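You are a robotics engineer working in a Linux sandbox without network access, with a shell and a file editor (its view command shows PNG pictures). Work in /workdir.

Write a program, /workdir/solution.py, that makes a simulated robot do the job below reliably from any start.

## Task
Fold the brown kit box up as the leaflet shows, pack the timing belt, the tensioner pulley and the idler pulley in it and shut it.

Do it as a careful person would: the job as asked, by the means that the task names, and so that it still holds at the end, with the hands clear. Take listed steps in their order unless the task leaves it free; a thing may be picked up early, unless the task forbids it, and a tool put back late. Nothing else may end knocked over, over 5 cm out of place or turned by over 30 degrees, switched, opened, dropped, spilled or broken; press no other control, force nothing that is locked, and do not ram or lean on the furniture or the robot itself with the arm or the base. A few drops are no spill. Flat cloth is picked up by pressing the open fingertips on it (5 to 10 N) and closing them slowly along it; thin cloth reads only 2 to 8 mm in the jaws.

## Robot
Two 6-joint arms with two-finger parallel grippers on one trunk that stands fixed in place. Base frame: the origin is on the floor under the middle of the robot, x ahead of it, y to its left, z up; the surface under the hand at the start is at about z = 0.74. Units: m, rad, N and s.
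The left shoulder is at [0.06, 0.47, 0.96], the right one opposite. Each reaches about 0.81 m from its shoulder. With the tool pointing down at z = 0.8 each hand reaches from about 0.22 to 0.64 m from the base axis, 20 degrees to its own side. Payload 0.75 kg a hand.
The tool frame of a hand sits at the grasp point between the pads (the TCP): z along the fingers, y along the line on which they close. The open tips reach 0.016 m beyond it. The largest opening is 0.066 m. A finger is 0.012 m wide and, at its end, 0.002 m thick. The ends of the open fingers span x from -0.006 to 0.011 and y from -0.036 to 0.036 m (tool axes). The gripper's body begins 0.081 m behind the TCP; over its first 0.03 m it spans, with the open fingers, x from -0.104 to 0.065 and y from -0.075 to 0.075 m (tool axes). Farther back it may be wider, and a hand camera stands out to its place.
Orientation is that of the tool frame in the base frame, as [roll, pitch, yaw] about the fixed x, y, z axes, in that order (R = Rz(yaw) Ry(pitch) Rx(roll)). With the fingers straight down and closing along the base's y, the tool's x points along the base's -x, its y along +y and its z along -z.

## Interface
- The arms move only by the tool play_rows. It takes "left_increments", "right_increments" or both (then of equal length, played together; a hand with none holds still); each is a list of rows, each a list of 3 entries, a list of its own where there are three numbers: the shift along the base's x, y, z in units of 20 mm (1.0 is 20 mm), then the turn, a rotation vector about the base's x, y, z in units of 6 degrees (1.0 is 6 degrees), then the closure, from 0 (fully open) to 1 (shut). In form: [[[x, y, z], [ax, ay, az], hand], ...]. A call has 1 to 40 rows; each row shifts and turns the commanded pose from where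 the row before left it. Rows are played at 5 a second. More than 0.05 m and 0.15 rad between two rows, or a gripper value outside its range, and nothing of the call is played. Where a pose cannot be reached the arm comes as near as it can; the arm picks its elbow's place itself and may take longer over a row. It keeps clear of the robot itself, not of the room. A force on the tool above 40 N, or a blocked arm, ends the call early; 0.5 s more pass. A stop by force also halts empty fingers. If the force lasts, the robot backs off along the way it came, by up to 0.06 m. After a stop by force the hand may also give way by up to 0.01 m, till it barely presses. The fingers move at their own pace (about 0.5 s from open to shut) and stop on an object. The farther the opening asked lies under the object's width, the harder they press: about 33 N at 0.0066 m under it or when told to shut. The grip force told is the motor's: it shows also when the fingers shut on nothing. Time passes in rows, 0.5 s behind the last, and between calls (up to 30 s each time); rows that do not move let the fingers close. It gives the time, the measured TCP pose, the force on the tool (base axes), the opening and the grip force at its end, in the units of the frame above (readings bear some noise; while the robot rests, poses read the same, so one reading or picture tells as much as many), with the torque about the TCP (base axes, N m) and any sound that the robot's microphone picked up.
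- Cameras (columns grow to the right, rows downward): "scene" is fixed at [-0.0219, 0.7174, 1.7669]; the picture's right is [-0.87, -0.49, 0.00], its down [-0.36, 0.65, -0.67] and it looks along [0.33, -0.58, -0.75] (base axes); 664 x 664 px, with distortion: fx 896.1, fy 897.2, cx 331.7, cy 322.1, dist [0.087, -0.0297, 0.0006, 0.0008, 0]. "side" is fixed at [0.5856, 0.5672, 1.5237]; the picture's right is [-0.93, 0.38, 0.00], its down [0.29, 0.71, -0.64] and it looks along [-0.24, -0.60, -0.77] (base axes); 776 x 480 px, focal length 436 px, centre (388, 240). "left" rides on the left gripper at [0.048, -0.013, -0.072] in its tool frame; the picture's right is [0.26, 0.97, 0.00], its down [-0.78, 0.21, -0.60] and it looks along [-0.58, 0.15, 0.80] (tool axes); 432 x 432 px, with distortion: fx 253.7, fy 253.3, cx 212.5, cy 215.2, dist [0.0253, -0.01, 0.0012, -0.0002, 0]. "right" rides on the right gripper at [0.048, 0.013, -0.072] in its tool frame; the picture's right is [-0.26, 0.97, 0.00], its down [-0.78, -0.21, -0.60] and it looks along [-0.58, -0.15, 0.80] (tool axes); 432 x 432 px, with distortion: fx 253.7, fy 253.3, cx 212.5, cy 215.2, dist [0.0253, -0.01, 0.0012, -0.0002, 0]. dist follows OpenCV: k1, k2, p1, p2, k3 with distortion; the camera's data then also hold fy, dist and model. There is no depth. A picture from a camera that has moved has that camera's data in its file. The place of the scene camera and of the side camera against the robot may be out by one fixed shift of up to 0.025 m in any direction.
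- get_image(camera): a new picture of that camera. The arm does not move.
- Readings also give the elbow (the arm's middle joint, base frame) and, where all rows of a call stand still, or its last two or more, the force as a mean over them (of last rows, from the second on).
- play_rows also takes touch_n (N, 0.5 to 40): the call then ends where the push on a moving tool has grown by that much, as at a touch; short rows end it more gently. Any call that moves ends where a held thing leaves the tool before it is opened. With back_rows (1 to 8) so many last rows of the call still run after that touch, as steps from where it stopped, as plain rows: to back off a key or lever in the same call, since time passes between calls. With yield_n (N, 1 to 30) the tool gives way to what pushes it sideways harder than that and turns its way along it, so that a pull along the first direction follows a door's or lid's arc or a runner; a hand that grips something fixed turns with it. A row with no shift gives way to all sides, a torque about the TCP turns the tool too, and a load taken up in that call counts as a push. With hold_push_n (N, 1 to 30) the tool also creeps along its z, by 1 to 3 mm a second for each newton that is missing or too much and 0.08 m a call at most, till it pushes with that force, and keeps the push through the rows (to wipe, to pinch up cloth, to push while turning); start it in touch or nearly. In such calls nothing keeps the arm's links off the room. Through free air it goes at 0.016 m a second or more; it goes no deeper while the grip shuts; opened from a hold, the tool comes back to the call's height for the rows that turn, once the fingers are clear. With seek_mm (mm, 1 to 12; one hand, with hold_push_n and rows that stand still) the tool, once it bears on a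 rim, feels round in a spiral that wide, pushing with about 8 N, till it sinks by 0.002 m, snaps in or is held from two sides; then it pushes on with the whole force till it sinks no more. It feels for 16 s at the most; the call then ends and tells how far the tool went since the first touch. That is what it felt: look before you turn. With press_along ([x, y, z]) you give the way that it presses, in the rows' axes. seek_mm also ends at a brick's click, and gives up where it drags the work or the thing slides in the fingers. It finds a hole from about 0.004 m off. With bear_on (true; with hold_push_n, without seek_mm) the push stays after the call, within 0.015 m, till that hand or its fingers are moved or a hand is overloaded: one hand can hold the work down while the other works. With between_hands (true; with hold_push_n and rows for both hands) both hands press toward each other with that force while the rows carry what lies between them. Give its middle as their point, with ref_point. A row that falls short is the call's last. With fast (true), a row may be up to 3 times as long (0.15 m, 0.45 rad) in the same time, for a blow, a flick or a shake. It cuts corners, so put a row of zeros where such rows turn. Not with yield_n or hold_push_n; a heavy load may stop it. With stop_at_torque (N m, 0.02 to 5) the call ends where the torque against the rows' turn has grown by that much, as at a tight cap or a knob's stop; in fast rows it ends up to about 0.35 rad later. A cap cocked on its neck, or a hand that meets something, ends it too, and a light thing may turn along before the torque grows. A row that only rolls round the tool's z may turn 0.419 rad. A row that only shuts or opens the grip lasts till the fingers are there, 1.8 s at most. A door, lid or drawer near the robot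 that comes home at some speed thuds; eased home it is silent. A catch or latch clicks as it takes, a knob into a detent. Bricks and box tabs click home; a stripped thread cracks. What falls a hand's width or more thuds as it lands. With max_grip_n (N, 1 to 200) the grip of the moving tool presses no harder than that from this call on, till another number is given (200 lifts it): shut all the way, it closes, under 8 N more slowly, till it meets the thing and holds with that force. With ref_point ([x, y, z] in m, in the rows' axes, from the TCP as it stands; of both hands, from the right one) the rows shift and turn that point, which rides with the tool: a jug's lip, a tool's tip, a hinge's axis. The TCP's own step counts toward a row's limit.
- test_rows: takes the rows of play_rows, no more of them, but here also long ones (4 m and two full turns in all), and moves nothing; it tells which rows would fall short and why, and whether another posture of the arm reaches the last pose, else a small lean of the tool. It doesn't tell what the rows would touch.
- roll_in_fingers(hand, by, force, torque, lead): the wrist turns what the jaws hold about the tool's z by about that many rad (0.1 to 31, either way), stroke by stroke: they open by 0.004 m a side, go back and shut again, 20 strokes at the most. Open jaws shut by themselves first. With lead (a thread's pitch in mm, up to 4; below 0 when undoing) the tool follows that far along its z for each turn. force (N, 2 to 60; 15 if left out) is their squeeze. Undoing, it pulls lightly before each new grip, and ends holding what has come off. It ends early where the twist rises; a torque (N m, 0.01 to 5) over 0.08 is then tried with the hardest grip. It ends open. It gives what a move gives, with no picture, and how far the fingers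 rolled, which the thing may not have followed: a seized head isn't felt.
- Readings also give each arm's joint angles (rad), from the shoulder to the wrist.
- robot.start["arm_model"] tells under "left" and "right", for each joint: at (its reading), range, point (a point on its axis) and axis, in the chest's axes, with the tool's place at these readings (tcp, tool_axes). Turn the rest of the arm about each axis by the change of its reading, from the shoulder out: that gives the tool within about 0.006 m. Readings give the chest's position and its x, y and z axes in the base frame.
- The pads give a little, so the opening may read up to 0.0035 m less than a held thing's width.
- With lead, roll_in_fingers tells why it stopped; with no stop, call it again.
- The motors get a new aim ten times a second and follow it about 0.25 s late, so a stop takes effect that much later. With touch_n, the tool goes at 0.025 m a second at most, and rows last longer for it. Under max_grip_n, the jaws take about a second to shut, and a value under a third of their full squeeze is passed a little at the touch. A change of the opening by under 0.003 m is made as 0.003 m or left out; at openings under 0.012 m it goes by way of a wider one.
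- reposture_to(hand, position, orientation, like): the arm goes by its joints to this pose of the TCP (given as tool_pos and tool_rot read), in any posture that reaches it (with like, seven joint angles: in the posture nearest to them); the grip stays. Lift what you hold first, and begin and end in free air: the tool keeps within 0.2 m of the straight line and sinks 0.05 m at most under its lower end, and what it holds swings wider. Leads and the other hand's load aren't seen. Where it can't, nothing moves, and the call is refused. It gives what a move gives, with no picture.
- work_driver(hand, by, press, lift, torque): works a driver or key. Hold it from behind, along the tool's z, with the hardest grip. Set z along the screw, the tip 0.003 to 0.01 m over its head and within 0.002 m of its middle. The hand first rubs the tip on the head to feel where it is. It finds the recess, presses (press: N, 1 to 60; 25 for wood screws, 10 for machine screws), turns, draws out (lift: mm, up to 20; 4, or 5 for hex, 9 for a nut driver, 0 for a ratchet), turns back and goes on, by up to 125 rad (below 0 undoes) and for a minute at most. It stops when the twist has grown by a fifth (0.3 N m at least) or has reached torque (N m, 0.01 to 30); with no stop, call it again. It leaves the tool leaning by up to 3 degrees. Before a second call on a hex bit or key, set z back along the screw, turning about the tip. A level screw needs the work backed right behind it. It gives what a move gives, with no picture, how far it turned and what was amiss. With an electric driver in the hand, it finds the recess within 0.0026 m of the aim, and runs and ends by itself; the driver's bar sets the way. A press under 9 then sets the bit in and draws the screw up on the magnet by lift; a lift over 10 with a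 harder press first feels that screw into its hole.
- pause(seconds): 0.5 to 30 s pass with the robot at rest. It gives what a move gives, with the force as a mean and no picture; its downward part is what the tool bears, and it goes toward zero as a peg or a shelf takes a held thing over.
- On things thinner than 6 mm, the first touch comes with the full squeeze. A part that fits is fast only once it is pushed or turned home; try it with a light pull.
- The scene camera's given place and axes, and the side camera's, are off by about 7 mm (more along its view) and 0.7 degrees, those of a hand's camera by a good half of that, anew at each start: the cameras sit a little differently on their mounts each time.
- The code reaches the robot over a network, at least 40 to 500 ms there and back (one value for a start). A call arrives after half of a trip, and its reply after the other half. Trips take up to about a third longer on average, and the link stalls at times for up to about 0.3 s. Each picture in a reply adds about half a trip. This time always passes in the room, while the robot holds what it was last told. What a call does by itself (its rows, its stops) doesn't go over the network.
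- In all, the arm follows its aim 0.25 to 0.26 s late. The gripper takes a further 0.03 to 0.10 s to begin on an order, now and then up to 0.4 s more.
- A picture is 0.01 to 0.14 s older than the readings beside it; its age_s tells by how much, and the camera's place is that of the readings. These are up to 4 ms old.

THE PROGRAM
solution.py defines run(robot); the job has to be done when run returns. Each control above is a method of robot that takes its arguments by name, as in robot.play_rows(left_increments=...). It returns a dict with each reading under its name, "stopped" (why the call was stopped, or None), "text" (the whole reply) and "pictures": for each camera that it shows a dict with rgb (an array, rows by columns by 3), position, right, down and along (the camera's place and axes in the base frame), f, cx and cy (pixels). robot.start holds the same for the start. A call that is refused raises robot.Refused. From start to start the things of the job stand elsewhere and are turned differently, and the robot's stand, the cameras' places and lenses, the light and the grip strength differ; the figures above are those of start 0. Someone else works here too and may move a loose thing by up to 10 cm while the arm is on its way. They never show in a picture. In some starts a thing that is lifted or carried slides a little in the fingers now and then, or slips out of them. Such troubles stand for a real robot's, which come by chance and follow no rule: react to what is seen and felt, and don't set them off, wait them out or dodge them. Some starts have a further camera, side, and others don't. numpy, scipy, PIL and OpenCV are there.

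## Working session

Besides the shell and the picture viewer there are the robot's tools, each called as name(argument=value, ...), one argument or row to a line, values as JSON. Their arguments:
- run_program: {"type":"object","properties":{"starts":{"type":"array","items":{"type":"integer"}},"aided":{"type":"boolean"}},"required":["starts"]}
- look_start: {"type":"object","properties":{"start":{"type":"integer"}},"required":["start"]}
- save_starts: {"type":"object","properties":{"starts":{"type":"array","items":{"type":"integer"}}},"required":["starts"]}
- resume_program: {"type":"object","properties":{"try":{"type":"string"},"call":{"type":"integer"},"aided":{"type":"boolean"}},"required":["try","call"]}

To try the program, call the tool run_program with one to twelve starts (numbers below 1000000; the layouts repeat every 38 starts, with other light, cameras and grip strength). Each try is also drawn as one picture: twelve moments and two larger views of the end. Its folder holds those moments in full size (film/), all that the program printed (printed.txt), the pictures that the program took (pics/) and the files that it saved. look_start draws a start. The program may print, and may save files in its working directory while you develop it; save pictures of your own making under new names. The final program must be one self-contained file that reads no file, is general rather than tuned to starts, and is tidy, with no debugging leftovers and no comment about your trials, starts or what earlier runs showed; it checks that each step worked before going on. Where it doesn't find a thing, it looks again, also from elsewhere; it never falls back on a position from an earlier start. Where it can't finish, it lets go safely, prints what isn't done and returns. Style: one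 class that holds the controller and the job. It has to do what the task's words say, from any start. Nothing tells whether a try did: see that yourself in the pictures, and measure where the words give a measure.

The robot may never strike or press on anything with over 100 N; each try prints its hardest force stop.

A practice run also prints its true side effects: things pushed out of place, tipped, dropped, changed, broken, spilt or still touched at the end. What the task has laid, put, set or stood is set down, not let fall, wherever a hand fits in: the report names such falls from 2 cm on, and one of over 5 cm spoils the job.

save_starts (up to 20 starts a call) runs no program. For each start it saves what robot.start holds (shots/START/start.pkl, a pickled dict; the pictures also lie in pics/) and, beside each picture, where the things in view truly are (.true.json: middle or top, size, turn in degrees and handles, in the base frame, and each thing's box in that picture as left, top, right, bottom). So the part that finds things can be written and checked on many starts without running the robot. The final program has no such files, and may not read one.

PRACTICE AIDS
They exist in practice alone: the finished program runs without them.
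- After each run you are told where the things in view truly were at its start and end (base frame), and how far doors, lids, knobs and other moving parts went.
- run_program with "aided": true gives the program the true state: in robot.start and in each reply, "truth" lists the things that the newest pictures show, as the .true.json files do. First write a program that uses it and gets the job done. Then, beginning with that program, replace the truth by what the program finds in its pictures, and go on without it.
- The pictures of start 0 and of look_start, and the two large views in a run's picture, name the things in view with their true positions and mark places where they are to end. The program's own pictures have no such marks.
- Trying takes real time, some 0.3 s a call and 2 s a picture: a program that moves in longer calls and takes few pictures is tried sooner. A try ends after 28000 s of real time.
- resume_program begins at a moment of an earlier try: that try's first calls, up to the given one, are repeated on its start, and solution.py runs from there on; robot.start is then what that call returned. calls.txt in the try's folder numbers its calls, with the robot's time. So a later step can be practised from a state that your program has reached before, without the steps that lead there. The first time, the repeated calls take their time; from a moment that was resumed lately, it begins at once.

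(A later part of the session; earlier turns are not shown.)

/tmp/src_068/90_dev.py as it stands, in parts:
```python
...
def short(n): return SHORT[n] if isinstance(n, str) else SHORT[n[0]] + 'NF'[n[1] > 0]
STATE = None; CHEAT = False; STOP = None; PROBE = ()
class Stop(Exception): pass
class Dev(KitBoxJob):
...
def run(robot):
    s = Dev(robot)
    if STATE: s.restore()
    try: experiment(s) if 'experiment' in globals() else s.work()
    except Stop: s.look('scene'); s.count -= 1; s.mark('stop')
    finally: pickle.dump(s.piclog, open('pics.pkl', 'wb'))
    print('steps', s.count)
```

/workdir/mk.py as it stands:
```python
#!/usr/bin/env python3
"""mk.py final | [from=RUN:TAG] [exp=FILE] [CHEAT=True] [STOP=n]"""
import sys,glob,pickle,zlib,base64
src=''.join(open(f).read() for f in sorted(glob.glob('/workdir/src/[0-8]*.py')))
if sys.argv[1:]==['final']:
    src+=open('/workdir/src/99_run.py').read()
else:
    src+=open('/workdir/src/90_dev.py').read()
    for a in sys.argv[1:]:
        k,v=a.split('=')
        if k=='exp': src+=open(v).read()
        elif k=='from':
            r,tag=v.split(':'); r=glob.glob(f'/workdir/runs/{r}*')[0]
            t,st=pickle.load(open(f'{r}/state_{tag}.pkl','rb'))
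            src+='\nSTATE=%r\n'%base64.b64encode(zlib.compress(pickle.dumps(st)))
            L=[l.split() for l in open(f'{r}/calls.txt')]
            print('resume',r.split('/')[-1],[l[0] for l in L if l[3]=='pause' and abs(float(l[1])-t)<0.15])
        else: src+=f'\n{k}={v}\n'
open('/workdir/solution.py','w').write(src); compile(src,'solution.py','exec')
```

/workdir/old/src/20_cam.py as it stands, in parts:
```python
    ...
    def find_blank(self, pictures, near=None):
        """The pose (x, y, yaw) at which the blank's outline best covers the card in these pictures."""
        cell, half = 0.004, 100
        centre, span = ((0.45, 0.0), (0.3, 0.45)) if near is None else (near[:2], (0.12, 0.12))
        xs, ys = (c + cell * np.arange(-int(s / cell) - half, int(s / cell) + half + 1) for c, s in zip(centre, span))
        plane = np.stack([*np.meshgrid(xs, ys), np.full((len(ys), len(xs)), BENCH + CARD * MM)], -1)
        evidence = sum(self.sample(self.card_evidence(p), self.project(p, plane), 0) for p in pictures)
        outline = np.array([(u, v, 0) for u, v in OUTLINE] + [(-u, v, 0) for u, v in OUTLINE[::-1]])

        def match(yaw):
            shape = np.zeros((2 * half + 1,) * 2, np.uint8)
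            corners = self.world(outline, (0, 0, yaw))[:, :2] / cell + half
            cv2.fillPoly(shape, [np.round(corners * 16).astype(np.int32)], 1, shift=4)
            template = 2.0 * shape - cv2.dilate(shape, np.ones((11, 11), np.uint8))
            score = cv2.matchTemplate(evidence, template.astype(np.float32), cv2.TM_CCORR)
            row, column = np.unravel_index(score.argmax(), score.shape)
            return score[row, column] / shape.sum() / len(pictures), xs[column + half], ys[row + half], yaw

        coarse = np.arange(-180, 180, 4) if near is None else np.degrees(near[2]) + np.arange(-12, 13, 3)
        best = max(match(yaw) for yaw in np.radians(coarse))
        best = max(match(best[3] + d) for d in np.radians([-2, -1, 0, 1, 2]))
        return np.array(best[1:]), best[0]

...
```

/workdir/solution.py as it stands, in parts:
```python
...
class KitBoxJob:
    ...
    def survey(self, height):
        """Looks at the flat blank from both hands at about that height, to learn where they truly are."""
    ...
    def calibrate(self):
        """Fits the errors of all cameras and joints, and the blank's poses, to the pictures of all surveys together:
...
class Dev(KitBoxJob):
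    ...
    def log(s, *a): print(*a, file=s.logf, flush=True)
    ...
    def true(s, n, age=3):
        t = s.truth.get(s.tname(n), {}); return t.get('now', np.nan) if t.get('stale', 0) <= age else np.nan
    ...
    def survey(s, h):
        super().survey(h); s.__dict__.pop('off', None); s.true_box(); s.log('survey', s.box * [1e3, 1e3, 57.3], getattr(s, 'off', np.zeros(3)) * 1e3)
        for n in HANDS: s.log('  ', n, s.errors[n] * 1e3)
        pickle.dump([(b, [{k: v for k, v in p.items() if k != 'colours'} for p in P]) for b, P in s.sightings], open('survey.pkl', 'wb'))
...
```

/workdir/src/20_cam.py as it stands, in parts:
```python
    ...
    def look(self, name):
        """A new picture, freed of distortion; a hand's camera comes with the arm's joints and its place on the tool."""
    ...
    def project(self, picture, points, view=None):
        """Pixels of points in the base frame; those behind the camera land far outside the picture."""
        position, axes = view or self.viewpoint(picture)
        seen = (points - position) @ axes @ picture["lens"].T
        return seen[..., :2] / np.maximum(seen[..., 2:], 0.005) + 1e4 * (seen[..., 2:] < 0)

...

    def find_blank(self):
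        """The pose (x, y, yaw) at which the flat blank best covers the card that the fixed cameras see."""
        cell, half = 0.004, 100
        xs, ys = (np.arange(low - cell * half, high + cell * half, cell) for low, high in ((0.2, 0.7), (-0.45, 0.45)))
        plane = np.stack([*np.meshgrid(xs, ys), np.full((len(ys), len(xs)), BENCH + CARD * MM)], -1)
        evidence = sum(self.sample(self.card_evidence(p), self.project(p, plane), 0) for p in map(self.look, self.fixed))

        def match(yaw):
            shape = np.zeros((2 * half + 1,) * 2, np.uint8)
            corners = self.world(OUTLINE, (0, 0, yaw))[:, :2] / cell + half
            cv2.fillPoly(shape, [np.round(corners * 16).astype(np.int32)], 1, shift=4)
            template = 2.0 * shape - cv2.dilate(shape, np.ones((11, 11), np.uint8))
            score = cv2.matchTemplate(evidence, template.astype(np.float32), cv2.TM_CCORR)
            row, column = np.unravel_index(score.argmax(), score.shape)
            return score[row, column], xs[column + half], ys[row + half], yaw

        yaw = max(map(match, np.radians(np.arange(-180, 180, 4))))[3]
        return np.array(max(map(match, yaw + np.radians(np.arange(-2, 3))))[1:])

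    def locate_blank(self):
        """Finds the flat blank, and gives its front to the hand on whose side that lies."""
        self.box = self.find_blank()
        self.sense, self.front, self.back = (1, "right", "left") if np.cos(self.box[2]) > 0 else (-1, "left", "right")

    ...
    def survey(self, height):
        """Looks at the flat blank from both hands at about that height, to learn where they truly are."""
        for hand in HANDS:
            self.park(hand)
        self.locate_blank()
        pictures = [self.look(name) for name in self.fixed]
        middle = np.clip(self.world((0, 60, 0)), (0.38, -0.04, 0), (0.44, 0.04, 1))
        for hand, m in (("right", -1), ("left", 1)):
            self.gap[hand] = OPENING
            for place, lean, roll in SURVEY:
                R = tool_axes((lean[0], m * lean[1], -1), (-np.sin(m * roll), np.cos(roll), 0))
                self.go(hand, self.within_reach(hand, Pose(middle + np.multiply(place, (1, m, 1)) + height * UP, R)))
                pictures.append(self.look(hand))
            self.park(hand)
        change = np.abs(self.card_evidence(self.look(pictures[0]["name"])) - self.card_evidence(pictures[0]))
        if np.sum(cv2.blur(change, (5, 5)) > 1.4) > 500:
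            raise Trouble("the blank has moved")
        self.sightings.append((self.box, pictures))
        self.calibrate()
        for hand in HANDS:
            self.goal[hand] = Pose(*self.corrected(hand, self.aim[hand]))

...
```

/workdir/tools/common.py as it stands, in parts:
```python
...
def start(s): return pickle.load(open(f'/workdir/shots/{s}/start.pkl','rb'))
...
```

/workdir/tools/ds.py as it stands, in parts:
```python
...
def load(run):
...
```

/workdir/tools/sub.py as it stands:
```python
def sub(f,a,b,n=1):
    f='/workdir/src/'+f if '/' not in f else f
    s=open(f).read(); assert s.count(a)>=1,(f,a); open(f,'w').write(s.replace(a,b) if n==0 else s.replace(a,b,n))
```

```bash
cd /workdir && python3 - <<'EOF'
import sys; sys.path.insert(0,'tools')
from sub import sub
sub('src/20_cam.py','''    def find_blank(self):
        """The pose (x, y, yaw) at which the flat blank best covers the card that the fixed cameras see."""''','''    def find_blank(self, pictures):
        """Finds the pose at which the flat blank best covers the card in these pictures, and gives its front
        to the hand on whose side that lies."""''')
sub('src/20_cam.py','''self.project(p, plane), 0) for p in map(self.look, self.fixed))''','''self.project(p, plane), 0) for p in pictures)''')
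sub('src/20_cam.py','''        return np.array(max(map(match, yaw + np.radians(np.arange(-2, 3))))[1:])

    def locate_blank(self):
        """Finds the flat blank, and gives its front to the hand on whose side that lies."""
        self.box = self.find_blank()
''','''        self.box = np.array(max(map(match, yaw + np.radians(np.arange(-2, 3))))[1:])
''')
sub('src/20_cam.py','''        self.locate_blank()
        pictures = [self.look(name) for name in self.fixed]
''','''        pictures = [self.look(name) for name in self.fixed]
        self.find_blank(pictures)
''')
sub('src/90_dev.py','''STATE = None;''','''NOSIDE = False; STATE = None;''')
sub('src/90_dev.py','''    s = Dev(robot)
''','''    if NOSIDE: robot.start['pictures'].pop('side', None)
    s = Dev(robot)
''')
EOF
sed -n 86,112p src/20_cam.py; ./mk.py NOSIDE=True; tail -3 solution.py
```

```text
        return (card * lit * (warmth > card_warmth - 1.15)).astype(np.float32)

    def find_blank(self, pictures):
        """Finds the pose at which the flat blank best covers the card in these pictures, and gives its front
        to the hand on whose side that lies."""
        cell, half = 0.004, 100
        xs, ys = (np.arange(low - cell * half, high + cell * half, cell) for low, high in ((0.2, 0.7), (-0.45, 0.45)))
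        plane = np.stack([*np.meshgrid(xs, ys), np.full((len(ys), len(xs)), BENCH + CARD * MM)], -1)
        evidence = sum(self.sample(self.card_evidence(p), self.project(p, plane), 0) for p in pictures)

        def match(yaw):
            shape = np.zeros((2 * half + 1,) * 2, np.uint8)
            corners = self.world(OUTLINE, (0, 0, yaw))[:, :2] / cell + half
            cv2.fillPoly(shape, [np.round(corners * 16).astype(np.int32)], 1, shift=4)
            template = 2.0 * shape - cv2.dilate(shape, np.ones((11, 11), np.uint8))
            score = cv2.matchTemplate(evidence, template.astype(np.float32), cv2.TM_CCORR)
            row, column = np.unravel_index(score.argmax(), score.shape)
            return score[row, column], xs[column + half], ys[row + half], yaw

        yaw = max(map(match, np.radians(np.arange(-180, 180, 4))))[3]
        self.box = np.array(max(map(match, yaw + np.radians(np.arange(-2, 3))))[1:])
        self.sense, self.front, self.back = (1, "right", "left") if np.cos(self.box[2]) > 0 else (-1, "left", "right")

    @staticmethod
    def rim_points():
        """Points along the flat blank's rim, and the outward direction at each."""
        points, outward = [], []
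    print('steps', s.count)

NOSIDE=True
```

save_starts(
  starts=[701,702,703,704,705,706,707,708,709,710,90011,90012,90013,90014,90015,555016,555017,555018,555019,555020],
)

```text
shots/701: start.pkl, pics/000_scene.true.json, pics/000_right.true.json, pics/000_left.true.json, pics/000_side.true.json
shots/702: start.pkl, pics/000_scene.true.json, pics/000_right.true.json, pics/000_left.true.json, pics/000_side.true.json
shots/703: start.pkl, pics/000_scene.true.json, pics/000_right.true.json, pics/000_left.true.json, pics/000_side.true.json
shots/704: start.pkl, pics/000_scene.true.json, pics/000_right.true.json, pics/000_left.true.json, pics/000_side.true.json
shots/705: start.pkl, pics/000_scene.true.json, pics/000_right.true.json, pics/000_left.true.json, pics/000_side.true.json
shots/706: start.pkl, pics/000_scene.true.json, pics/000_right.true.json, pics/000_left.true.json, pics/000_side.true.json
shots/707: start.pkl, pics/000_scene.true.json, pics/000_right.true.json, pics/000_left.true.json, pics/000_side.true.json
shots/708: start.pkl, pics/000_scene.true.json, pics/000_right.true.json, pics/000_left.true.json, pics/000_side.true.json
shots/709: start.pkl, pics/000_scene.true.json, pics/000_right.true.json, pics/000_left.true.json, pics/000_side.true.json
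shots/710: start.pkl, pics/000_scene.true.json, pics/000_right.true.json, pics/000_left.true.json, pics/000_side.true.json
shots/90011: start.pkl, pics/000_scene.true.json, pics/000_right.true.json, pics/000_left.true.json, pics/000_side.true.json
shots/90012: start.pkl, pics/000_scene.true.json, pics/000_right.true.json, pics/000_left.true.json, pics/000_side.true.json
shots/90013: start.pkl, pics/000_scene.true.json, pics/000_right.true.json, pics/000_left.true.json, pics/000_side.true.json
shots/90014: start.pkl, pics/000_scene.true.json, pics/000_right.true.json, pics/000_left.true.json, pics/000_side.true.json
shots/90015: start.pkl, pics/000_scene.true.json, pics/000_right.true.json, pics/000_left.true.json, pics/000_side.true.json
shots/555016: start.pkl, pics/000_scene.true.json, pics/000_right.true.json, pics/000_left.true.json, pics/000_side.true.json
shots/555017: start.pkl, pics/000_scene.true.json, pics/000_right.true.json, pics/000_left.true.json, pics/000_side.true.json
shots/555018: start.pkl, pics/000_scene.true.json, pics/000_right.true.json, pics/000_left.true.json, pics/000_side.true.json
shots/555019: start.pkl, pics/000_scene.true.json, pics/000_right.true.json, pics/000_left.true.json, pics/000_side.true.json
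shots/555020: start.pkl, pics/000_scene.true.json, pics/000_right.true.json, pics/000_left.true.json, pics/000_side.true.json
```

```bash
cd /workdir && cat > /tmp/ns.py <<'EOF'
import sys,json,glob,numpy as np,cv2,os
sys.path.insert(0,'/workdir'); sys.path.insert(0,'/workdir/tools')
import solution as S
np.set_printoptions(precision=0,suppress=True)
def pic(f):
    j=json.load(open(f[:-4]+'.json')); name=f[:-4].split('_')[-1]
    j['rgb']=cv2.imread(f)[...,::-1].copy()
    return name,j
class R:
    Refused=Exception
    def __init__(s,files): s.p=dict(map(pic,files)); s.start={'pictures':s.p}
    def get_image(s,camera): return {'pictures':{camera:s.p[camera]}}
for run in sorted(glob.glob('/workdir/runs/06[678]_*')+glob.glob('/workdir/runs/073_*')):
    n=int(run.split('start')[-1])%38
    T=[t for t in json.load(open(f'/workdir/shots/{n}/pics/000_scene.true.json')) if t['name']=='brown kit box'] if False else None
    L=[l for l in open(run+'/log.txt') if l.startswith('survey')][0]
    ref=np.array(L.split('[')[1].split(']')[0].split(),float)
    fs=[sorted(glob.glob(f'{run}/pics/*_{cam}.png'))[2] for cam in ('scene','side')]
    s=S.KitBoxJob(R(fs)); P=[s.look(c) for c in s.fixed]; out=[]
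    for p in (P,P[:1]):
        s.find_blank(p); d=s.box*[1e3,1e3,57.3]-ref; d[2]=(d[2]+180)%360-180; out.append(d)
    print(os.path.basename(run),n,ref,*out)
EOF
python3 /tmp/ns.py
```

```text
066_start119 5 [408. -10.  38.] [ -8. -12.  -0.] [ -8. -12.  -0.]
066_start218 28 [ 451.   19. -180.] [-3. 23. -1.] [-23.  35. -60.]
066_start232 4 [401. -34.  -1.] [ 3.  8. -0.] [ 7. 44. -0.]
066_start44 6 [ 416.   98. -178.] [  4. -16.  -1.] [  4. -12.  -1.]
066_start50 12 [430. -91.   8.] [-6. 21. -1.] [ 6. 17.  0.]
066_start66 28 [ 450.   20. -180.] [18. -2. -1.] [18. -2.  0.]
067_start127 13 [393. -20.  -2.] [-1.  2.  1.] [ -5. -10.   1.]
067_start166 14 [ 428. -125.   -0.] [ 0. -1.  0.] [ 0. -5.  0.]
067_start208 18 [407. -84.  38.] [1. 2. 0.] [-7.  2.  0.]
067_start250 22 [ 453. -192.   -9.] [  3. -10.   0.] [ -1. -14.   0.]
067_start295 29 [ 404.   63. -168.] [16. -5. -1.] [12. -9.  0.]
067_start337 33 [444. -84.  26.] [-12.  10.   0.] [-16.  10.   0.]
067_start377 35 [431.   4. 160.] [-11.  14.  -1.] [ 5. 38.  0.]
067_start390 10 [413. -51.  30.] [-1.  5.  1.] [-1.  5.  1.]
067_start78 2 [444. -46.  -7.] [12. -4.  1.] [12. -8.  1.]
067_start87 11 [477. -74.  17.] [19.  8. -0.] [15. -0. -0.]
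068_start295 29 [ 404.   64. -168.] [16. -5. -1.] [12. -9.  0.]
068_start533 1 [430. -92.  -4.] [26. 10. -0.] [ 14. -10.  -0.]
068_start535 3 [368. -72.  -5.] [36.  6. -1.] [40.  6.  0.]
068_start539 7 [447.  35.  -6.] [ 13. -25.  -4.] [  5. -25.  -1.]
068_start540 8 [337.  21.  -2.] [15.  5.  0.] [19.  9.  0.]
068_start547 15 [ 397. -105.   10.] [  7. -13.   1.] [ 3. 11. -1.]
068_start549 17 [408. -34.  -3.] [ 8. 12. -1.] [12. 16.  1.]
068_start551 19 [ 460. -163.   17.] [ 0. 41.  1.] [-4. 45. -0.]
068_start552 20 [396.  10.  24.] [12. 12. -1.] [-0. -0. -0.]
068_start553 21 [481. -56.  14.] [19.  2.  1.] [ 27. -10.   1.]
068_start555 23 [472. -81.   5.] [-8. -1. -1.] [-4. -1. -0.]
068_start556 24 [406. -65.   4.] [ 2. 27. -0.] [-2. 27.  1.]
073_start390 10 [413. -53.  30.] [-1.  7.  1.] [-1.  7.  1.]
073_start557 25 [472. -12.  12.] [  0. -18.  -0.] [  0. -18.  -0.]
073_start558 26 [441. -57.  10.] [ 3. -9.  0.] [ 7. -5.  0.]
073_start559 27 [ 427. -155.    1.] [13. -3.  0.] [ 25. -19.   0.]
073_start562 30 [435. -41.  17.] [  5. -17.   1.] [ 29. -25.   1.]
073_start563 31 [454. -73.  -7.] [-10.   3.  -1.] [-18.  -9.  -0.]
073_start564 32 [439. -90.   4.] [-15.  20.  -0.] [-19.  -0.  -1.]
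073_start566 34 [ 423. -200.   12.] [-11.   2.   0.] [-19.  26.   0.]
073_start568 36 [ 439. -125.   -8.] [  9. -21.   0.] [  5. -29.   0.]
073_start569 37 [440.  35.  -9.] [24. -9.  1.] [ 28. -13.   0.]
073_start593 23 [470. -80.   5.] [ 10. -18.  -1.] [ 10. -14.  -1.]
073_start87 11 [477. -74.  17.] [19.  8. -0.] [15.  0. -0.]
```

```bash
cd /workdir && cat > /tmp/ns2.py <<'EOF'
import sys,json,glob,numpy as np,cv2,os,pickle
sys.path.insert(0,'/workdir'); sys.path.insert(0,'/workdir/tools')
import solution as S
from multiprocessing import Pool
np.set_printoptions(precision=0,suppress=True)
class R:
    Refused=Exception
    def __init__(s,names): s.start={'pictures':{n:0 for n in names}}
def one(run):
    cv2.setNumThreads(1)
    ref,P=pickle.load(open(run+'/survey.pkl','rb'))[0]; out=[]
    for names in (('scene','side'),('scene',)):
        s=S.KitBoxJob(R(names)); Q=[dict(p) for p in P if p['name'] in s.errors]
        def d():
            e=(s.box-ref)*[1e3,1e3,57.3]; e[2]=(e[2]+180)%360-180; return e
        s.find_blank(Q); out.append(d()); s.sightings.append((s.box,Q))
        try: s.calibrate(); out.append(d())
        except S.Trouble: out.append('FAIL')
    return os.path.basename(run),out
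with Pool(2) as p:
    for r,o in p.imap(one,sorted(glob.glob('/workdir/runs/06[678]_*')+glob.glob('/workdir/runs/073_*'))): print(r,*o)
EOF
time OMP_NUM_THREADS=1 OPENBLAS_NUM_THREADS=1 python3 /tmp/ns2.py
```

```text
066_start119 [ -2. -24.  -0.] [-2. -1.  0.] [ -2. -24.  -0.] [-3. -2. -0.]
066_start218 [-0. -2. -2.] [-1. -0. -0.] [-0. -6. -4.] [-1. -0. -0.]
066_start232 [-2. -4. -0.] [-1.  0. -0.] [-6. -4. -0.] [-1.  0. -0.]
066_start44 [ -6. -18.  -1.] [1. 2. 0.] [ -6. -18.  -1.] [1. 3. 0.]
066_start50 [2. 5. 1.] [0. 0. 0.] [2. 5. 1.] [0. 0. 0.]
066_start66 [ 1. -4. -1.] [-1. -2. -0.] [ 1. -4. -2.] [-1. -2. -0.]
067_start127 [ 1.  3. -2.] [-2.  1.  0.] [ 1.  3. -4.] [-2.  1.  0.]
067_start166 [ 9. -9.  2.] [ 0. -0.  0.] [13. -9.  4.] [ 0. -0.  0.]
067_start208 [ 4. -4.  0.] [-2. -2.  0.] [ 8. -8.  0.] [-2. -2.  0.]
067_start250 [-2.  9. -1.] [-0. -1. -0.] [-2. 13.  1.] [-1. -1. -0.]
067_start295 [ 9.  0. -1.] [0. 1. 0.] [ 5. -4.  0.] [0. 1. 0.]
067_start337 [-4. 10. -1.] [-1. -0.  0.] [-4. 10. -1.] [-1. -1.  0.]
067_start377 [-3. 18. -0.] [0. 0. 0.] [-3. 18. -0.] [-0. -0.  0.]
067_start390 [-1.  1.  1.] [ 1. -0.  0.] [-1.  1.  1.] [ 0. -0.  0.]
067_start78 [ 9. -5.  3.] [ 0. -1. -0.] [ 9. -5.  3.] [ 0. -1. -0.]
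067_start87 [11. -6. -1.] [-0. -2. -0.] [11. -6. -1.] [-0. -2. -0.]
068_start295 [ 7.  0. -1.] [-0.  1. -0.] [3. 0. 0.] [-0.  1. -0.]
068_start533 [13.  1. -0.] [-1. -2. -0.] [ 9.  1. -0.] [-1. -2. -0.]
068_start535 [ 3. -2. -3.] [-0. -1.  0.] [ 3. -6. -2.] [-0. -1.  0.]
068_start539 [ 8. -3. -1.] [-1.  2.  0.] [ 4. -3. -1.] [-1.  2.  0.]
068_start540 [ 2. -7.  2.] [-0.  0.  0.] [ -2. -11.   2.] [-0.  0.  0.]
068_start547 [-1. 12.  1.] [-0.  1.  0.] [-1. 16. -0.] [-0.  1.  0.]
068_start549 [6. 0. 1.] [-1. -0. -0.] [6. 0. 2.] [-1. -0. -0.]
068_start551 [ 0. 20. -4.] [-0. -1.  0.] [ 0. 16. -6.] [ 0. -1.  0.]
068_start552 [  7. -14.  -0.] [-0. -1. -0.] [  7. -18.  -0.] [-0. -1.  0.]
068_start553 [-2. -3.  1.] [-1. -1. -0.] [-6. -3.  0.] [-1. -1. -0.]
068_start555 [-20. -18.  -0.] [-0. -1. -0.] [-16. -18.  -0.] [ 0. -0. -0.]
068_start556 [17.  2. -0.] [-1. -0. -0.] [17.  2. -0.] [-1. -0.  0.]
073_start390 [-1.  1.  1.] [-0. -2.  0.] [-1.  1.  1.] [-0. -2.  0.]
073_start557 [ 3. -3.  0.] [-1. -1. -0.] [ 3. -3.  0.] [-1. -2. -0.]
073_start558 [ 5. -6.  0.] [-2. -0. -0.] [ 5. -6.  0.] [-2. -0. -0.]
073_start559 [8. 9. 0.] [-1. -0.  0.] [ 8. 13.  0.] [-1. -0.  0.]
073_start562 [ 1. 11. -1.] [0. 0. 0.] [ 1. 11. -1.] [0. 0. 0.]
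073_start563 [ 1. 10.  1.] [-1. -1. -0.] [ 1. 10.  1.] [-1. -1. -0.]
073_start564 [-17. -22.  -0.] [-2. -2. -0.] [-17. -26.  -0.] [-2. -2. -0.]
073_start566 [ 5. -0.  3.] [ 1. -2. -0.] [ 5. -0.  3.] [ 1. -2. -0.]
073_start568 [ 5. 11.  2.] [-0.  0.  0.] [ 5. 11.  4.] [-0. -0.  0.]
073_start569 [6. 4. 1.] [-1.  0.  0.] [ 2. -4.  1.] [-1. -0.  0.]
073_start593 [-14. -22.  -0.] [-0.  0.  0.] [-14. -22.  -0.] [-0.  0.  0.]
073_start87 [10. -5. -1.] [-1. -1. -0.] [10. -5. -1.] [-1. -1. -0.]
real	0m43.913s
user	1m22.806s
sys	0m2.867s
```

```bash
cd /workdir && python3 - <<'EOF'
import sys; sys.path.insert(0,'tools')
from sub import sub
sub('src/20_cam.py','''        self.sightings.append((self.box, pictures))
''','''        self.find_blank(pictures)
        self.sightings.append((self.box, pictures))
''')
EOF
./mk.py NOSIDE=True; cat tools/odd.sh
```

```text
#!/bin/bash
# only the steps that needed more than one look, had trouble, or were misread much
/workdir/tools/lg.sh "$@" | grep -v '^$' | python3 -c "
import sys,re
for l in sys.stdin:
    bad=[m for m in re.finditer(r'([a-zA-Z]+)(-?\d+)\((-?\d+)\)',l) if abs(int(m[2])-int(m[3]))>12 and m[1] not in ('wt','iw','flap')]
    far=[m for m in re.finditer(r'\[ *(-?\d+) +(-?\d+)(?= \||\$)',l.strip()) if max(abs(int(m[1])),abs(int(m[2])))>3]
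    if l.startswith('==') or l.count('seen')>1 or 'TROUBLE' in l or 'stopped' in l or bad or far: print(re.sub(r' +',' ',l.rstrip()).replace('/workdir/runs/','')[:420])
"
```

run_program(
  starts=[593,87,564,562,555,218,601,604,608,612,615,620],
  aided=true,
)

```text
start 593: the program ran to its end; ended at 1245 s after 557 calls; force stops 0; side effects: none; picture: runs/075_start593/film.png
truly, at the start (base frame, m): brown kit box middle [0.462, -0.088, 0.741], turned 5.0 degrees; timing belt middle [0.468, 0.366, 0.751], turned -163.0 degrees; brown kit box inside top [0.462, -0.086, 0.743], turned 5.0 degrees; tensioner pulley middle [0.52, -0.33, 0.751], turned -45.0 degrees; idler pulley middle [0.64, -0.288, 0.751], turned -43.0 degrees; brown kit box left lid wing middle [0.333, 0.132, 0.741], turned to 0.0 degrees (shut 90.0, open 0.0); brown kit box left back ear middle [0.333, 0.017, 0.741], turned to 0.0 degrees (shut 90.0, open 0.0); brown kit box lid middle [0.444, 0.138, 0.741], turned to 0.0 degrees (shut 90.0, open 0.0); brown kit box back wall middle [0.453, 0.028, 0.741], turned to -0.0 degrees (shut 90.0, open 0.0); brown kit box left side middle [0.342, -0.098, 0.741], turned to 0.0 degrees (shut 90.0, open 0.0); brown kit box left front ear middle [0.352, -0.215, 0.741], turned to -0.0 degrees (shut 90.0, open 0.0); brown kit box lid flap middle [0.435, 0.244, 0.741], turned to 0.0 degrees (shut 90.0, open 0.0); brown kit box front wall middle [0.472, -0.203, 0.741], turned to -0.0 degrees (shut 90.0, open 0.0); brown kit box wall top middle [0.474, -0.23, 0.741], turned to -0.0 degrees (shut 90.0, open 0.0); brown kit box right lid wing middle [0.554, 0.15, 0.741], turned to 0.0 degrees (shut 90.0, open 0.0); brown kit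 box inner wall middle [0.476, -0.257, 0.741], turned to 0.0 degrees (shut 90.0, open 0.0)
truly, at the end (base frame, m): brown kit box middle [0.391, 0.0, 0.741], turned -2.0 degrees; timing belt middle [0.393, 0.037, 0.754], turned 178.0 degrees; brown kit box inside top [0.391, 0.001, 0.743], turned -2.0 degrees; tensioner pulley middle [0.352, -0.027, 0.754], turned 19.0 degrees; idler pulley middle [0.429, -0.028, 0.754], turned 65.0 degrees; brown kit box wall top middle [0.388, -0.089, 0.79], turned to 82.2 degrees (shut 90.0, open 0.0); brown kit box front wall middle [0.387, -0.092, 0.766], turned to 89.5 degrees (shut 90.0, open 0.0); brown kit box inner wall middle [0.388, -0.085, 0.767], turned to 96.9 degrees (shut 90.0, open 0.0); brown kit box lid flap middle [0.388, -0.08, 0.765], turned to 85.5 degrees (shut 90.0, open 0.0); brown kit box left front ear middle [0.321, -0.086, 0.765], turned to 89.6 degrees (shut 90.0, open 0.0); brown kit box right front ear middle [0.455, -0.091, 0.766], turned to 89.6 degrees (shut 90.0, open 0.0); brown kit box lid middle [0.391, 0.007, 0.787], turned to 94.2 degrees (shut 90.0, open 0.0); brown kit box left lid wing middle [0.3, 0.008, 0.768], turned to 91.9 degrees (shut 90.0, open 0.0); brown kit box left side middle [0.295, 0.004, 0.766], turned to 90.4 degrees (shut 90.0, open 0.0); brown kit box right lid wing middle [0.484, 0.0, 0.768], turned to 87.8 degrees (shut 90.0, open 0.0); brown kit box right side middle [0.488, -0.004, 0.766], turned to 89.9 degrees (shut 90.0, open 0.0)
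truly, parts that move: brown kit box left lid wing turns from 90 (shut) to 0 (open) degrees: 0 at the start, -0.4 to 155 on the way, 91.9 at the end; brown kit box left back ear turns from 90 (shut) to 0 (open) degrees: 0 at the start, -51.3 to 147.3 on the way, 89.4 at the end; brown kit box lid turns from 90 (shut) to 0 (open) degrees: 0 at the start, -1.1 to 94.2 on the way, 94.2 at the end; brown kit box back wall turns from 90 (shut) to 0 (open) degrees: -0 at the start, -1.2 to 90.5 on the way, 87.5 at the end; brown kit box left side turns from 90 (shut) to 0 (open) degrees: 0 at the start, 0 to 154.9 on the way, 90.4 at the end; brown kit box left front ear turns from 90 (shut) to 0 (open) degrees: -0 at the start, -60.1 to 140.1 on the way, 89.6 at the end; brown kit box lid flap turns from 90 (shut) to 0 (open) degrees: 0 at the start, -2.9 to 111.6 on the way, 85.5 at the end; brown kit box front wall turns from 90 (shut) to 0 (open) degrees: -0 at the start, -0 to 90.6 on the way, 89.5 at the end
Trouble on the way to clear the bench: the idler pulley is no longer where it was.
Trouble on the way to clear the bench: the idler pulley is no longer where it was.
The box is folded, packed and shut.
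steps 26

start 87: the program ran to its end; ended at 1214 s after 513 calls; force stops 0; side effects: none; picture: runs/075_start87/film.png
truly, at the start (base frame, m): brown kit box middle [0.482, -0.074, 0.741], turned 17.0 degrees; timing belt middle [0.527, 0.468, 0.751], turned 132.0 degrees; brown kit box inside top [0.481, -0.072, 0.743], turned 17.0 degrees; tensioner pulley middle [0.627, -0.381, 0.751], turned -148.0 degrees; idler pulley middle [0.557, -0.278, 0.751], turned -7.0 degrees; brown kit box left lid wing middle [0.308, 0.113, 0.741], turned to 0.0 degrees (shut 90.0, open 0.0); brown kit box left back ear middle [0.332, 0.001, 0.741], turned to 0.0 degrees (shut 90.0, open 0.0); brown kit box left side middle [0.366, -0.109, 0.741], turned to 0.0 degrees (shut 90.0, open 0.0); brown kit box lid middle [0.415, 0.142, 0.741], turned to 0.0 degrees (shut 90.0, open 0.0); brown kit box back wall middle [0.447, 0.037, 0.741], turned to -0.0 degrees (shut 90.0, open 0.0); brown kit box left front ear middle [0.401, -0.222, 0.741], turned to -0.0 degrees (shut 90.0, open 0.0); brown kit box lid flap middle [0.384, 0.244, 0.741], turned to 0.0 degrees (shut 90.0, open 0.0); brown kit box right lid wing middle [0.52, 0.178, 0.741], turned to 0.0 degrees (shut 90.0, open 0.0); brown kit box front wall middle [0.516, -0.184, 0.741], turned to -0.0 degrees (shut 90.0, open 0.0); brown kit box right back ear middle [0.563, 0.072, 0.741], turned to 0.0 degrees (shut 90.0, open 0.0); brown kit box wall top middle [0.524, -0.211, 0.741], turned to -0.0 degrees (shut 90.0, open 0.0)
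truly, at the end (base frame, m): brown kit box middle [0.398, -0.002, 0.741], turned -2.0 degrees; timing belt middle [0.4, 0.038, 0.754], turned 178.0 degrees; brown kit box inside top [0.398, 0.0, 0.743], turned -2.0 degrees; tensioner pulley middle [0.355, -0.027, 0.754], turned -69.0 degrees; idler pulley middle [0.434, -0.03, 0.754], turned 53.0 degrees; brown kit box wall top middle [0.395, -0.09, 0.79], turned to 82.0 degrees (shut 90.0, open 0.0); brown kit box front wall middle [0.395, -0.094, 0.766], turned to 89.5 degrees (shut 90.0, open 0.0); brown kit box inner wall middle [0.395, -0.087, 0.767], turned to 97.0 degrees (shut 90.0, open 0.0); brown kit box lid flap middle [0.395, -0.083, 0.765], turned to 88.0 degrees (shut 90.0, open 0.0); brown kit box left front ear middle [0.328, -0.088, 0.765], turned to 89.6 degrees (shut 90.0, open 0.0); brown kit box right front ear middle [0.462, -0.093, 0.766], turned to 89.6 degrees (shut 90.0, open 0.0); brown kit box lid middle [0.398, 0.003, 0.787], turned to 92.2 degrees (shut 90.0, open 0.0); brown kit box left lid wing middle [0.307, 0.004, 0.768], turned to 92.3 degrees (shut 90.0, open 0.0); brown kit box left side middle [0.302, 0.002, 0.766], turned to 90.4 degrees (shut 90.0, open 0.0); brown kit box right lid wing middle [0.49, -0.003, 0.768], turned to 88.8 degrees (shut 90.0, open 0.0); brown kit box right side middle [0.495, -0.006, 0.766], turned to 89.3 degrees (shut 90.0, open 0.0)
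truly, parts that move: brown kit box left lid wing turns from 90 (shut) to 0 (open) degrees: 0 at the start, -0.2 to 155.6 on the way, 92.3 at the end; brown kit box left back ear turns from 90 (shut) to 0 (open) degrees: 0 at the start, -74.1 to 146.6 on the way, 89.6 at the end; brown kit box left side turns from 90 (shut) to 0 (open) degrees: 0 at the start, 0 to 159.4 on the way, 90.4 at the end; brown kit box lid turns from 90 (shut) to 0 (open) degrees: 0 at the start, -1.3 to 92.2 on the way, 92.2 at the end; brown kit box back wall turns from 90 (shut) to 0 (open) degrees: -0 at the start, -0.6 to 90.5 on the way, 89.6 at the end; brown kit box left front ear turns from 90 (shut) to 0 (open) degrees: -0 at the start, -74.2 to 140.9 on the way, 89.6 at the end; brown kit box lid flap turns from 90 (shut) to 0 (open) degrees: 0 at the start, -0.6 to 112.5 on the way, 88 at the end; brown kit box right lid wing turns from 90 (shut) to 0 (open) degrees: 0 at the start, 0 to 154.6 on the way, 88.8 at the end
The box is folded, packed and shut.
steps 26

start 564: the program ran to its end; ended at 1345 s after 585 calls; force stops 0; side effects: none; picture: runs/075_start564/film.png
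truly, at the start (base frame, m): brown kit box middle [0.432, -0.096, 0.741], turned 4.0 degrees; timing belt middle [0.392, 0.415, 0.751], turned 135.0 degrees; brown kit box inside top [0.432, -0.094, 0.743], turned 4.0 degrees; tensioner pulley middle [0.693, -0.211, 0.751], turned -9.0 degrees; idler pulley middle [0.418, -0.334, 0.751], turned -78.0 degrees; brown kit box lid middle [0.418, 0.13, 0.741], turned to 0.0 degrees (shut 90.0, open 0.0); brown kit box left lid wing middle [0.307, 0.126, 0.741], turned to 0.0 degrees (shut 90.0, open 0.0); brown kit box lid flap middle [0.411, 0.235, 0.741], turned to 0.0 degrees (shut 90.0, open 0.0); brown kit box back wall middle [0.425, 0.019, 0.741], turned to -0.0 degrees (shut 90.0, open 0.0); brown kit box right lid wing middle [0.528, 0.14, 0.741], turned to 0.0 degrees (shut 90.0, open 0.0); brown kit box left back ear middle [0.304, 0.011, 0.741], turned to 0.0 degrees (shut 90.0, open 0.0); brown kit box right back ear middle [0.545, 0.026, 0.741], turned to 0.0 degrees (shut 90.0, open 0.0); brown kit box left side middle [0.311, -0.104, 0.741], turned to 0.0 degrees (shut 90.0, open 0.0); brown kit box left front ear middle [0.319, -0.221, 0.741], turned to -0.0 degrees (shut 90.0, open 0.0); brown kit box front wall middle [0.439, -0.212, 0.741], turned to -0.0 degrees (shut 90.0, open 0.0); brown kit box right side middle [0.552, -0.089, 0.741], turned to 0.0 degrees (shut 90.0, open 0.0)
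truly, at the end (base frame, m): brown kit box middle [0.39, -0.002, 0.741], turned -3.0 degrees; timing belt middle [0.392, 0.035, 0.754], turned 177.0 degrees; brown kit box inside top [0.39, 0.0, 0.743], turned -3.0 degrees; tensioner pulley middle [0.351, -0.03, 0.754], turned 99.0 degrees; idler pulley middle [0.426, -0.031, 0.754], turned -21.0 degrees; brown kit box wall top middle [0.385, -0.09, 0.79], turned to 80.5 degrees (shut 90.0, open 0.0); brown kit box front wall middle [0.385, -0.094, 0.766], turned to 89.5 degrees (shut 90.0, open 0.0); brown kit box inner wall middle [0.385, -0.087, 0.767], turned to 98.5 degrees (shut 90.0, open 0.0); brown kit box lid flap middle [0.386, -0.083, 0.767], turned to 89.0 degrees (shut 90.0, open 0.0); brown kit box left front ear middle [0.318, -0.086, 0.765], turned to 89.6 degrees (shut 90.0, open 0.0); brown kit box right front ear middle [0.453, -0.094, 0.766], turned to 89.6 degrees (shut 90.0, open 0.0); brown kit box lid middle [0.391, 0.003, 0.788], turned to 91.2 degrees (shut 90.0, open 0.0); brown kit box left lid wing middle [0.3, 0.005, 0.769], turned to 95.0 degrees (shut 90.0, open 0.0); brown kit box left side middle [0.294, 0.004, 0.766], turned to 90.2 degrees (shut 90.0, open 0.0); brown kit box right lid wing middle [0.481, -0.005, 0.769], turned to 94.0 degrees (shut 90.0, open 0.0); brown kit box right side middle [0.487, -0.008, 0.766], turned to 89.2 degrees (shut 90.0, open 0.0)
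truly, parts that move: brown kit box lid turns from 90 (shut) to 0 (open) degrees: 0 at the start, -1.6 to 91.2 on the way, 91.2 at the end; brown kit box left lid wing turns from 90 (shut) to 0 (open) degrees: 0 at the start, 0 to 160.5 on the way, 95 at the end; brown kit box lid flap turns from 90 (shut) to 0 (open) degrees: 0 at the start, -2.9 to 111 on the way, 89 at the end; brown kit box back wall turns from 90 (shut) to 0 (open) degrees: -0 at the start, -0.7 to 90.5 on the way, 89.8 at the end; brown kit box right lid wing turns from 90 (shut) to 0 (open) degrees: 0 at the start, 0 to 157.5 on the way, 94 at the end; brown kit box left back ear turns from 90 (shut) to 0 (open) degrees: 0 at the start, -75.3 to 149.7 on the way, 89.6 at the end; brown kit box right back ear turns from 90 (shut) to 0 (open) degrees: 0 at the start, -14 to 154.8 on the way, 89.6 at the end; brown kit box left side turns from 90 (shut) to 0 (open) degrees: 0 at the start, 0 to 159.8 on the way, 90.2 at the end
Trouble on the way to clear the bench: the timing belt is no longer where it was.
Trouble on the way to pack the timing belt: the timing belt isn't in the jaws.
The box is folded, packed and shut.
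steps 26

start 562: the program ran to its end; ended at 1213 s after 529 calls; force stops 0; side effects: none; picture: runs/075_start562/film.png
truly, at the start (base frame, m): brown kit box middle [0.436, -0.037, 0.741], turned 17.0 degrees; timing belt middle [0.462, 0.484, 0.751], turned 32.0 degrees; brown kit box inside top [0.436, -0.035, 0.743], turned 17.0 degrees; tensioner pulley middle [0.693, -0.298, 0.751], turned 76.0 degrees; idler pulley middle [0.342, -0.342, 0.751], turned 65.0 degrees; brown kit box inner wall middle [0.487, -0.199, 0.741], turned to 0.0 degrees (shut 90.0, open 0.0); brown kit box wall top middle [0.479, -0.174, 0.741], turned to -0.0 degrees (shut 90.0, open 0.0); brown kit box front wall middle [0.471, -0.147, 0.741], turned to -0.0 degrees (shut 90.0, open 0.0); brown kit box left front ear middle [0.356, -0.185, 0.741], turned to -0.0 degrees (shut 90.0, open 0.0); brown kit box back wall middle [0.402, 0.074, 0.741], turned to -0.0 degrees (shut 90.0, open 0.0); brown kit box left back ear middle [0.287, 0.037, 0.741], turned to 0.0 degrees (shut 90.0, open 0.0); brown kit box right front ear middle [0.586, -0.113, 0.741], turned to -0.0 degrees (shut 90.0, open 0.0); brown kit box lid middle [0.369, 0.179, 0.741], turned to 0.0 degrees (shut 90.0, open 0.0); brown kit box left lid wing middle [0.262, 0.149, 0.741], turned to 0.0 degrees (shut 90.0, open 0.0); brown kit box left side middle [0.321, -0.073, 0.741], turned to 0.0 degrees (shut 90.0, open 0.0); brown kit box right back ear middle [0.517, 0.109, 0.741], turned to 0.0 degrees (shut 90.0, open 0.0)
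truly, at the end (base frame, m): brown kit box middle [0.397, 0.009, 0.741], turned -3.0 degrees; timing belt middle [0.4, 0.048, 0.754], turned -3.0 degrees; brown kit box inside top [0.398, 0.011, 0.743], turned -3.0 degrees; tensioner pulley middle [0.355, -0.013, 0.754], turned -169.0 degrees; idler pulley middle [0.433, -0.016, 0.754], turned 116.0 degrees; brown kit box wall top middle [0.393, -0.079, 0.79], turned to 81.8 degrees (shut 90.0, open 0.0); brown kit box front wall middle [0.393, -0.082, 0.766], turned to 89.5 degrees (shut 90.0, open 0.0); brown kit box inner wall middle [0.393, -0.075, 0.767], turned to 97.3 degrees (shut 90.0, open 0.0); brown kit box lid flap middle [0.394, -0.072, 0.765], turned to 88.7 degrees (shut 90.0, open 0.0); brown kit box left front ear middle [0.326, -0.076, 0.765], turned to 89.6 degrees (shut 90.0, open 0.0); brown kit box right front ear middle [0.461, -0.082, 0.766], turned to 89.6 degrees (shut 90.0, open 0.0); brown kit box lid middle [0.398, 0.014, 0.787], turned to 91.5 degrees (shut 90.0, open 0.0); brown kit box left lid wing middle [0.307, 0.016, 0.768], turned to 93.7 degrees (shut 90.0, open 0.0); brown kit box left side middle [0.301, 0.014, 0.766], turned to 90.5 degrees (shut 90.0, open 0.0); brown kit box right lid wing middle [0.489, 0.007, 0.768], turned to 91.6 degrees (shut 90.0, open 0.0); brown kit box right side middle [0.494, 0.005, 0.766], turned to 89.3 degrees (shut 90.0, open 0.0)
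truly, parts that move: brown kit box inner wall turns from 90 (shut) to 0 (open) degrees: 0 at the start, 0 to 109.7 on the way, 97.3 at the end; brown kit box wall top turns from 90 (shut) to 0 (open) degrees: -0 at the start, -0 to 98.3 on the way, 81.8 at the end; brown kit box front wall turns from 90 (shut) to 0 (open) degrees: -0 at the start, -0 to 90.6 on the way, 89.5 at the end; brown kit box left front ear turns from 90 (shut) to 0 (open) degrees: -0 at the start, -62.2 to 139.8 on the way, 89.6 at the end; brown kit box back wall turns from 90 (shut) to 0 (open) degrees: -0 at the start, -0.5 to 90.5 on the way, 90.2 at the end; brown kit box left back ear turns from 90 (shut) to 0 (open) degrees: 0 at the start, -54.2 to 149.6 on the way, 89.7 at the end; brown kit box right front ear turns from 90 (shut) to 0 (open) degrees: -0 at the start, -23.5 to 140 on the way, 89.6 at the end; brown kit box lid turns from 90 (shut) to 0 (open) degrees: 0 at the start, -1.1 to 91.5 on the way, 91.5 at the end
The box is folded, packed and shut.
steps 26

start 555: the program ran to its end; ended at 1147 s after 552 calls; force stops 0; side effects: none; picture: runs/075_start555/film.png
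truly, at the start (base frame, m): brown kit box middle [0.462, -0.088, 0.741], turned 5.0 degrees; timing belt middle [0.468, 0.365, 0.751], turned -163.0 degrees; brown kit box inside top [0.462, -0.086, 0.743], turned 5.0 degrees; tensioner pulley middle [0.52, -0.33, 0.751], turned -45.0 degrees; idler pulley middle [0.64, -0.289, 0.751], turned -43.0 degrees; brown kit box left back ear middle [0.333, 0.017, 0.741], turned to 0.0 degrees (shut 90.0, open 0.0); brown kit box left lid wing middle [0.333, 0.132, 0.741], turned to 0.0 degrees (shut 90.0, open 0.0); brown kit box back wall middle [0.453, 0.028, 0.741], turned to -0.0 degrees (shut 90.0, open 0.0); brown kit box left front ear middle [0.352, -0.215, 0.741], turned to -0.0 degrees (shut 90.0, open 0.0); brown kit box lid middle [0.444, 0.138, 0.741], turned to 0.0 degrees (shut 90.0, open 0.0); brown kit box left side middle [0.342, -0.098, 0.741], turned to 0.0 degrees (shut 90.0, open 0.0); brown kit box wall top middle [0.474, -0.231, 0.741], turned to -0.0 degrees (shut 90.0, open 0.0); brown kit box front wall middle [0.472, -0.203, 0.741], turned to -0.0 degrees (shut 90.0, open 0.0); brown kit box inner wall middle [0.476, -0.257, 0.741], turned to 0.0 degrees (shut 90.0, open 0.0); brown kit box lid flap middle [0.435, 0.243, 0.741], turned to 0.0 degrees (shut 90.0, open 0.0); brown kit box right back ear middle [0.573, 0.037, 0.741], turned to 0.0 degrees (shut 90.0, open 0.0)
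truly, at the end (base frame, m): brown kit box middle [0.392, -0.002, 0.741], turned -3.0 degrees; timing belt middle [0.393, 0.033, 0.754], turned 178.0 degrees; brown kit box inside top [0.392, 0.0, 0.743], turned -3.0 degrees; tensioner pulley middle [0.349, -0.026, 0.754], turned 18.0 degrees; idler pulley middle [0.428, -0.032, 0.754], turned 67.0 degrees; brown kit box wall top middle [0.387, -0.09, 0.79], turned to 81.2 degrees (shut 90.0, open 0.0); brown kit box front wall middle [0.387, -0.094, 0.766], turned to 89.5 degrees (shut 90.0, open 0.0); brown kit box inner wall middle [0.387, -0.087, 0.767], turned to 97.8 degrees (shut 90.0, open 0.0); brown kit box lid flap middle [0.387, -0.082, 0.767], turned to 86.2 degrees (shut 90.0, open 0.0); brown kit box left front ear middle [0.32, -0.086, 0.765], turned to 89.6 degrees (shut 90.0, open 0.0); brown kit box right front ear middle [0.454, -0.094, 0.766], turned to 89.6 degrees (shut 90.0, open 0.0); brown kit box lid middle [0.392, 0.005, 0.788], turned to 93.5 degrees (shut 90.0, open 0.0); brown kit box left lid wing middle [0.3, 0.007, 0.769], turned to 90.3 degrees (shut 90.0, open 0.0); brown kit box left side middle [0.296, 0.003, 0.766], turned to 90.1 degrees (shut 90.0, open 0.0); brown kit box right lid wing middle [0.485, -0.003, 0.769], turned to 87.8 degrees (shut 90.0, open 0.0); brown kit box right side middle [0.488, -0.008, 0.766], turned to 89.9 degrees (shut 90.0, open 0.0)
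truly, parts that move: brown kit box left back ear turns from 90 (shut) to 0 (open) degrees: 0 at the start, -77.3 to 147.5 on the way, 89.4 at the end; brown kit box left lid wing turns from 90 (shut) to 0 (open) degrees: 0 at the start, -0.3 to 159.2 on the way, 90.3 at the end; brown kit box back wall turns from 90 (shut) to 0 (open) degrees: -0 at the start, -0.8 to 90.5 on the way, 87.4 at the end; brown kit box left front ear turns from 90 (shut) to 0 (open) degrees: -0 at the start, -77.4 to 140.4 on the way, 89.6 at the end; brown kit box lid turns from 90 (shut) to 0 (open) degrees: 0 at the start, -1.1 to 93.5 on the way, 93.5 at the end; brown kit box left side turns from 90 (shut) to 0 (open) degrees: 0 at the start, 0 to 160.4 on the way, 90.1 at the end; brown kit box wall top turns from 90 (shut) to 0 (open) degrees: -0 at the start, -0 to 98.4 on the way, 81.2 at the end; brown kit box front wall turns from 90 (shut) to 0 (open) degrees: -0 at the start, -0 to 90.6 on the way, 89.5 at the end
Trouble on the way to clear the bench: the timing belt isn't in the jaws.
Trouble on the way to fold the far wing: stopped in row 3 (left hand): the held thing left the tool; the commanded pose is now the measured one.
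Trouble on the way to fold the near wing: stopped in row 7 (left hand): the held thing left the tool; the commanded pose is now the measured one.
The box is folded, packed and shut.
steps 26

start 218: the program ran to its end; ended at 1283 s after 483 calls; force stops 0; side effects: none; picture: runs/075_start218/film.png
truly, at the start (base frame, m): brown kit box middle [0.451, 0.019, 0.741], turned 179.0 degrees; timing belt middle [0.513, 0.352, 0.751], turned 62.0 degrees; brown kit box inside top [0.451, 0.017, 0.743], turned 179.0 degrees; tensioner pulley middle [0.412, -0.47, 0.751], turned -178.0 degrees; idler pulley middle [0.532, -0.422, 0.751], turned 115.0 degrees; brown kit box right side middle [0.331, 0.021, 0.741], turned to 0.0 degrees (shut 90.0, open 0.0); brown kit box right front ear middle [0.332, 0.138, 0.741], turned to -0.0 degrees (shut 90.0, open 0.0); brown kit box front wall middle [0.453, 0.135, 0.741], turned to -0.0 degrees (shut 90.0, open 0.0); brown kit box lid flap middle [0.447, -0.313, 0.741], turned to 0.0 degrees (shut 90.0, open 0.0); brown kit box wall top middle [0.453, 0.162, 0.741], turned to -0.0 degrees (shut 90.0, open 0.0); brown kit box inner wall middle [0.453, 0.189, 0.741], turned to 0.0 degrees (shut 90.0, open 0.0); brown kit box right back ear middle [0.329, -0.095, 0.741], turned to 0.0 degrees (shut 90.0, open 0.0); brown kit box lid middle [0.448, -0.207, 0.741], turned to 0.0 degrees (shut 90.0, open 0.0); brown kit box back wall middle [0.45, -0.097, 0.741], turned to -0.0 degrees (shut 90.0, open 0.0); brown kit box left lid wing middle [0.559, -0.212, 0.741], turned to 0.0 degrees (shut 90.0, open 0.0); brown kit box right lid wing middle [0.338, -0.209, 0.741], turned to 0.0 degrees (shut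 90.0, open 0.0)
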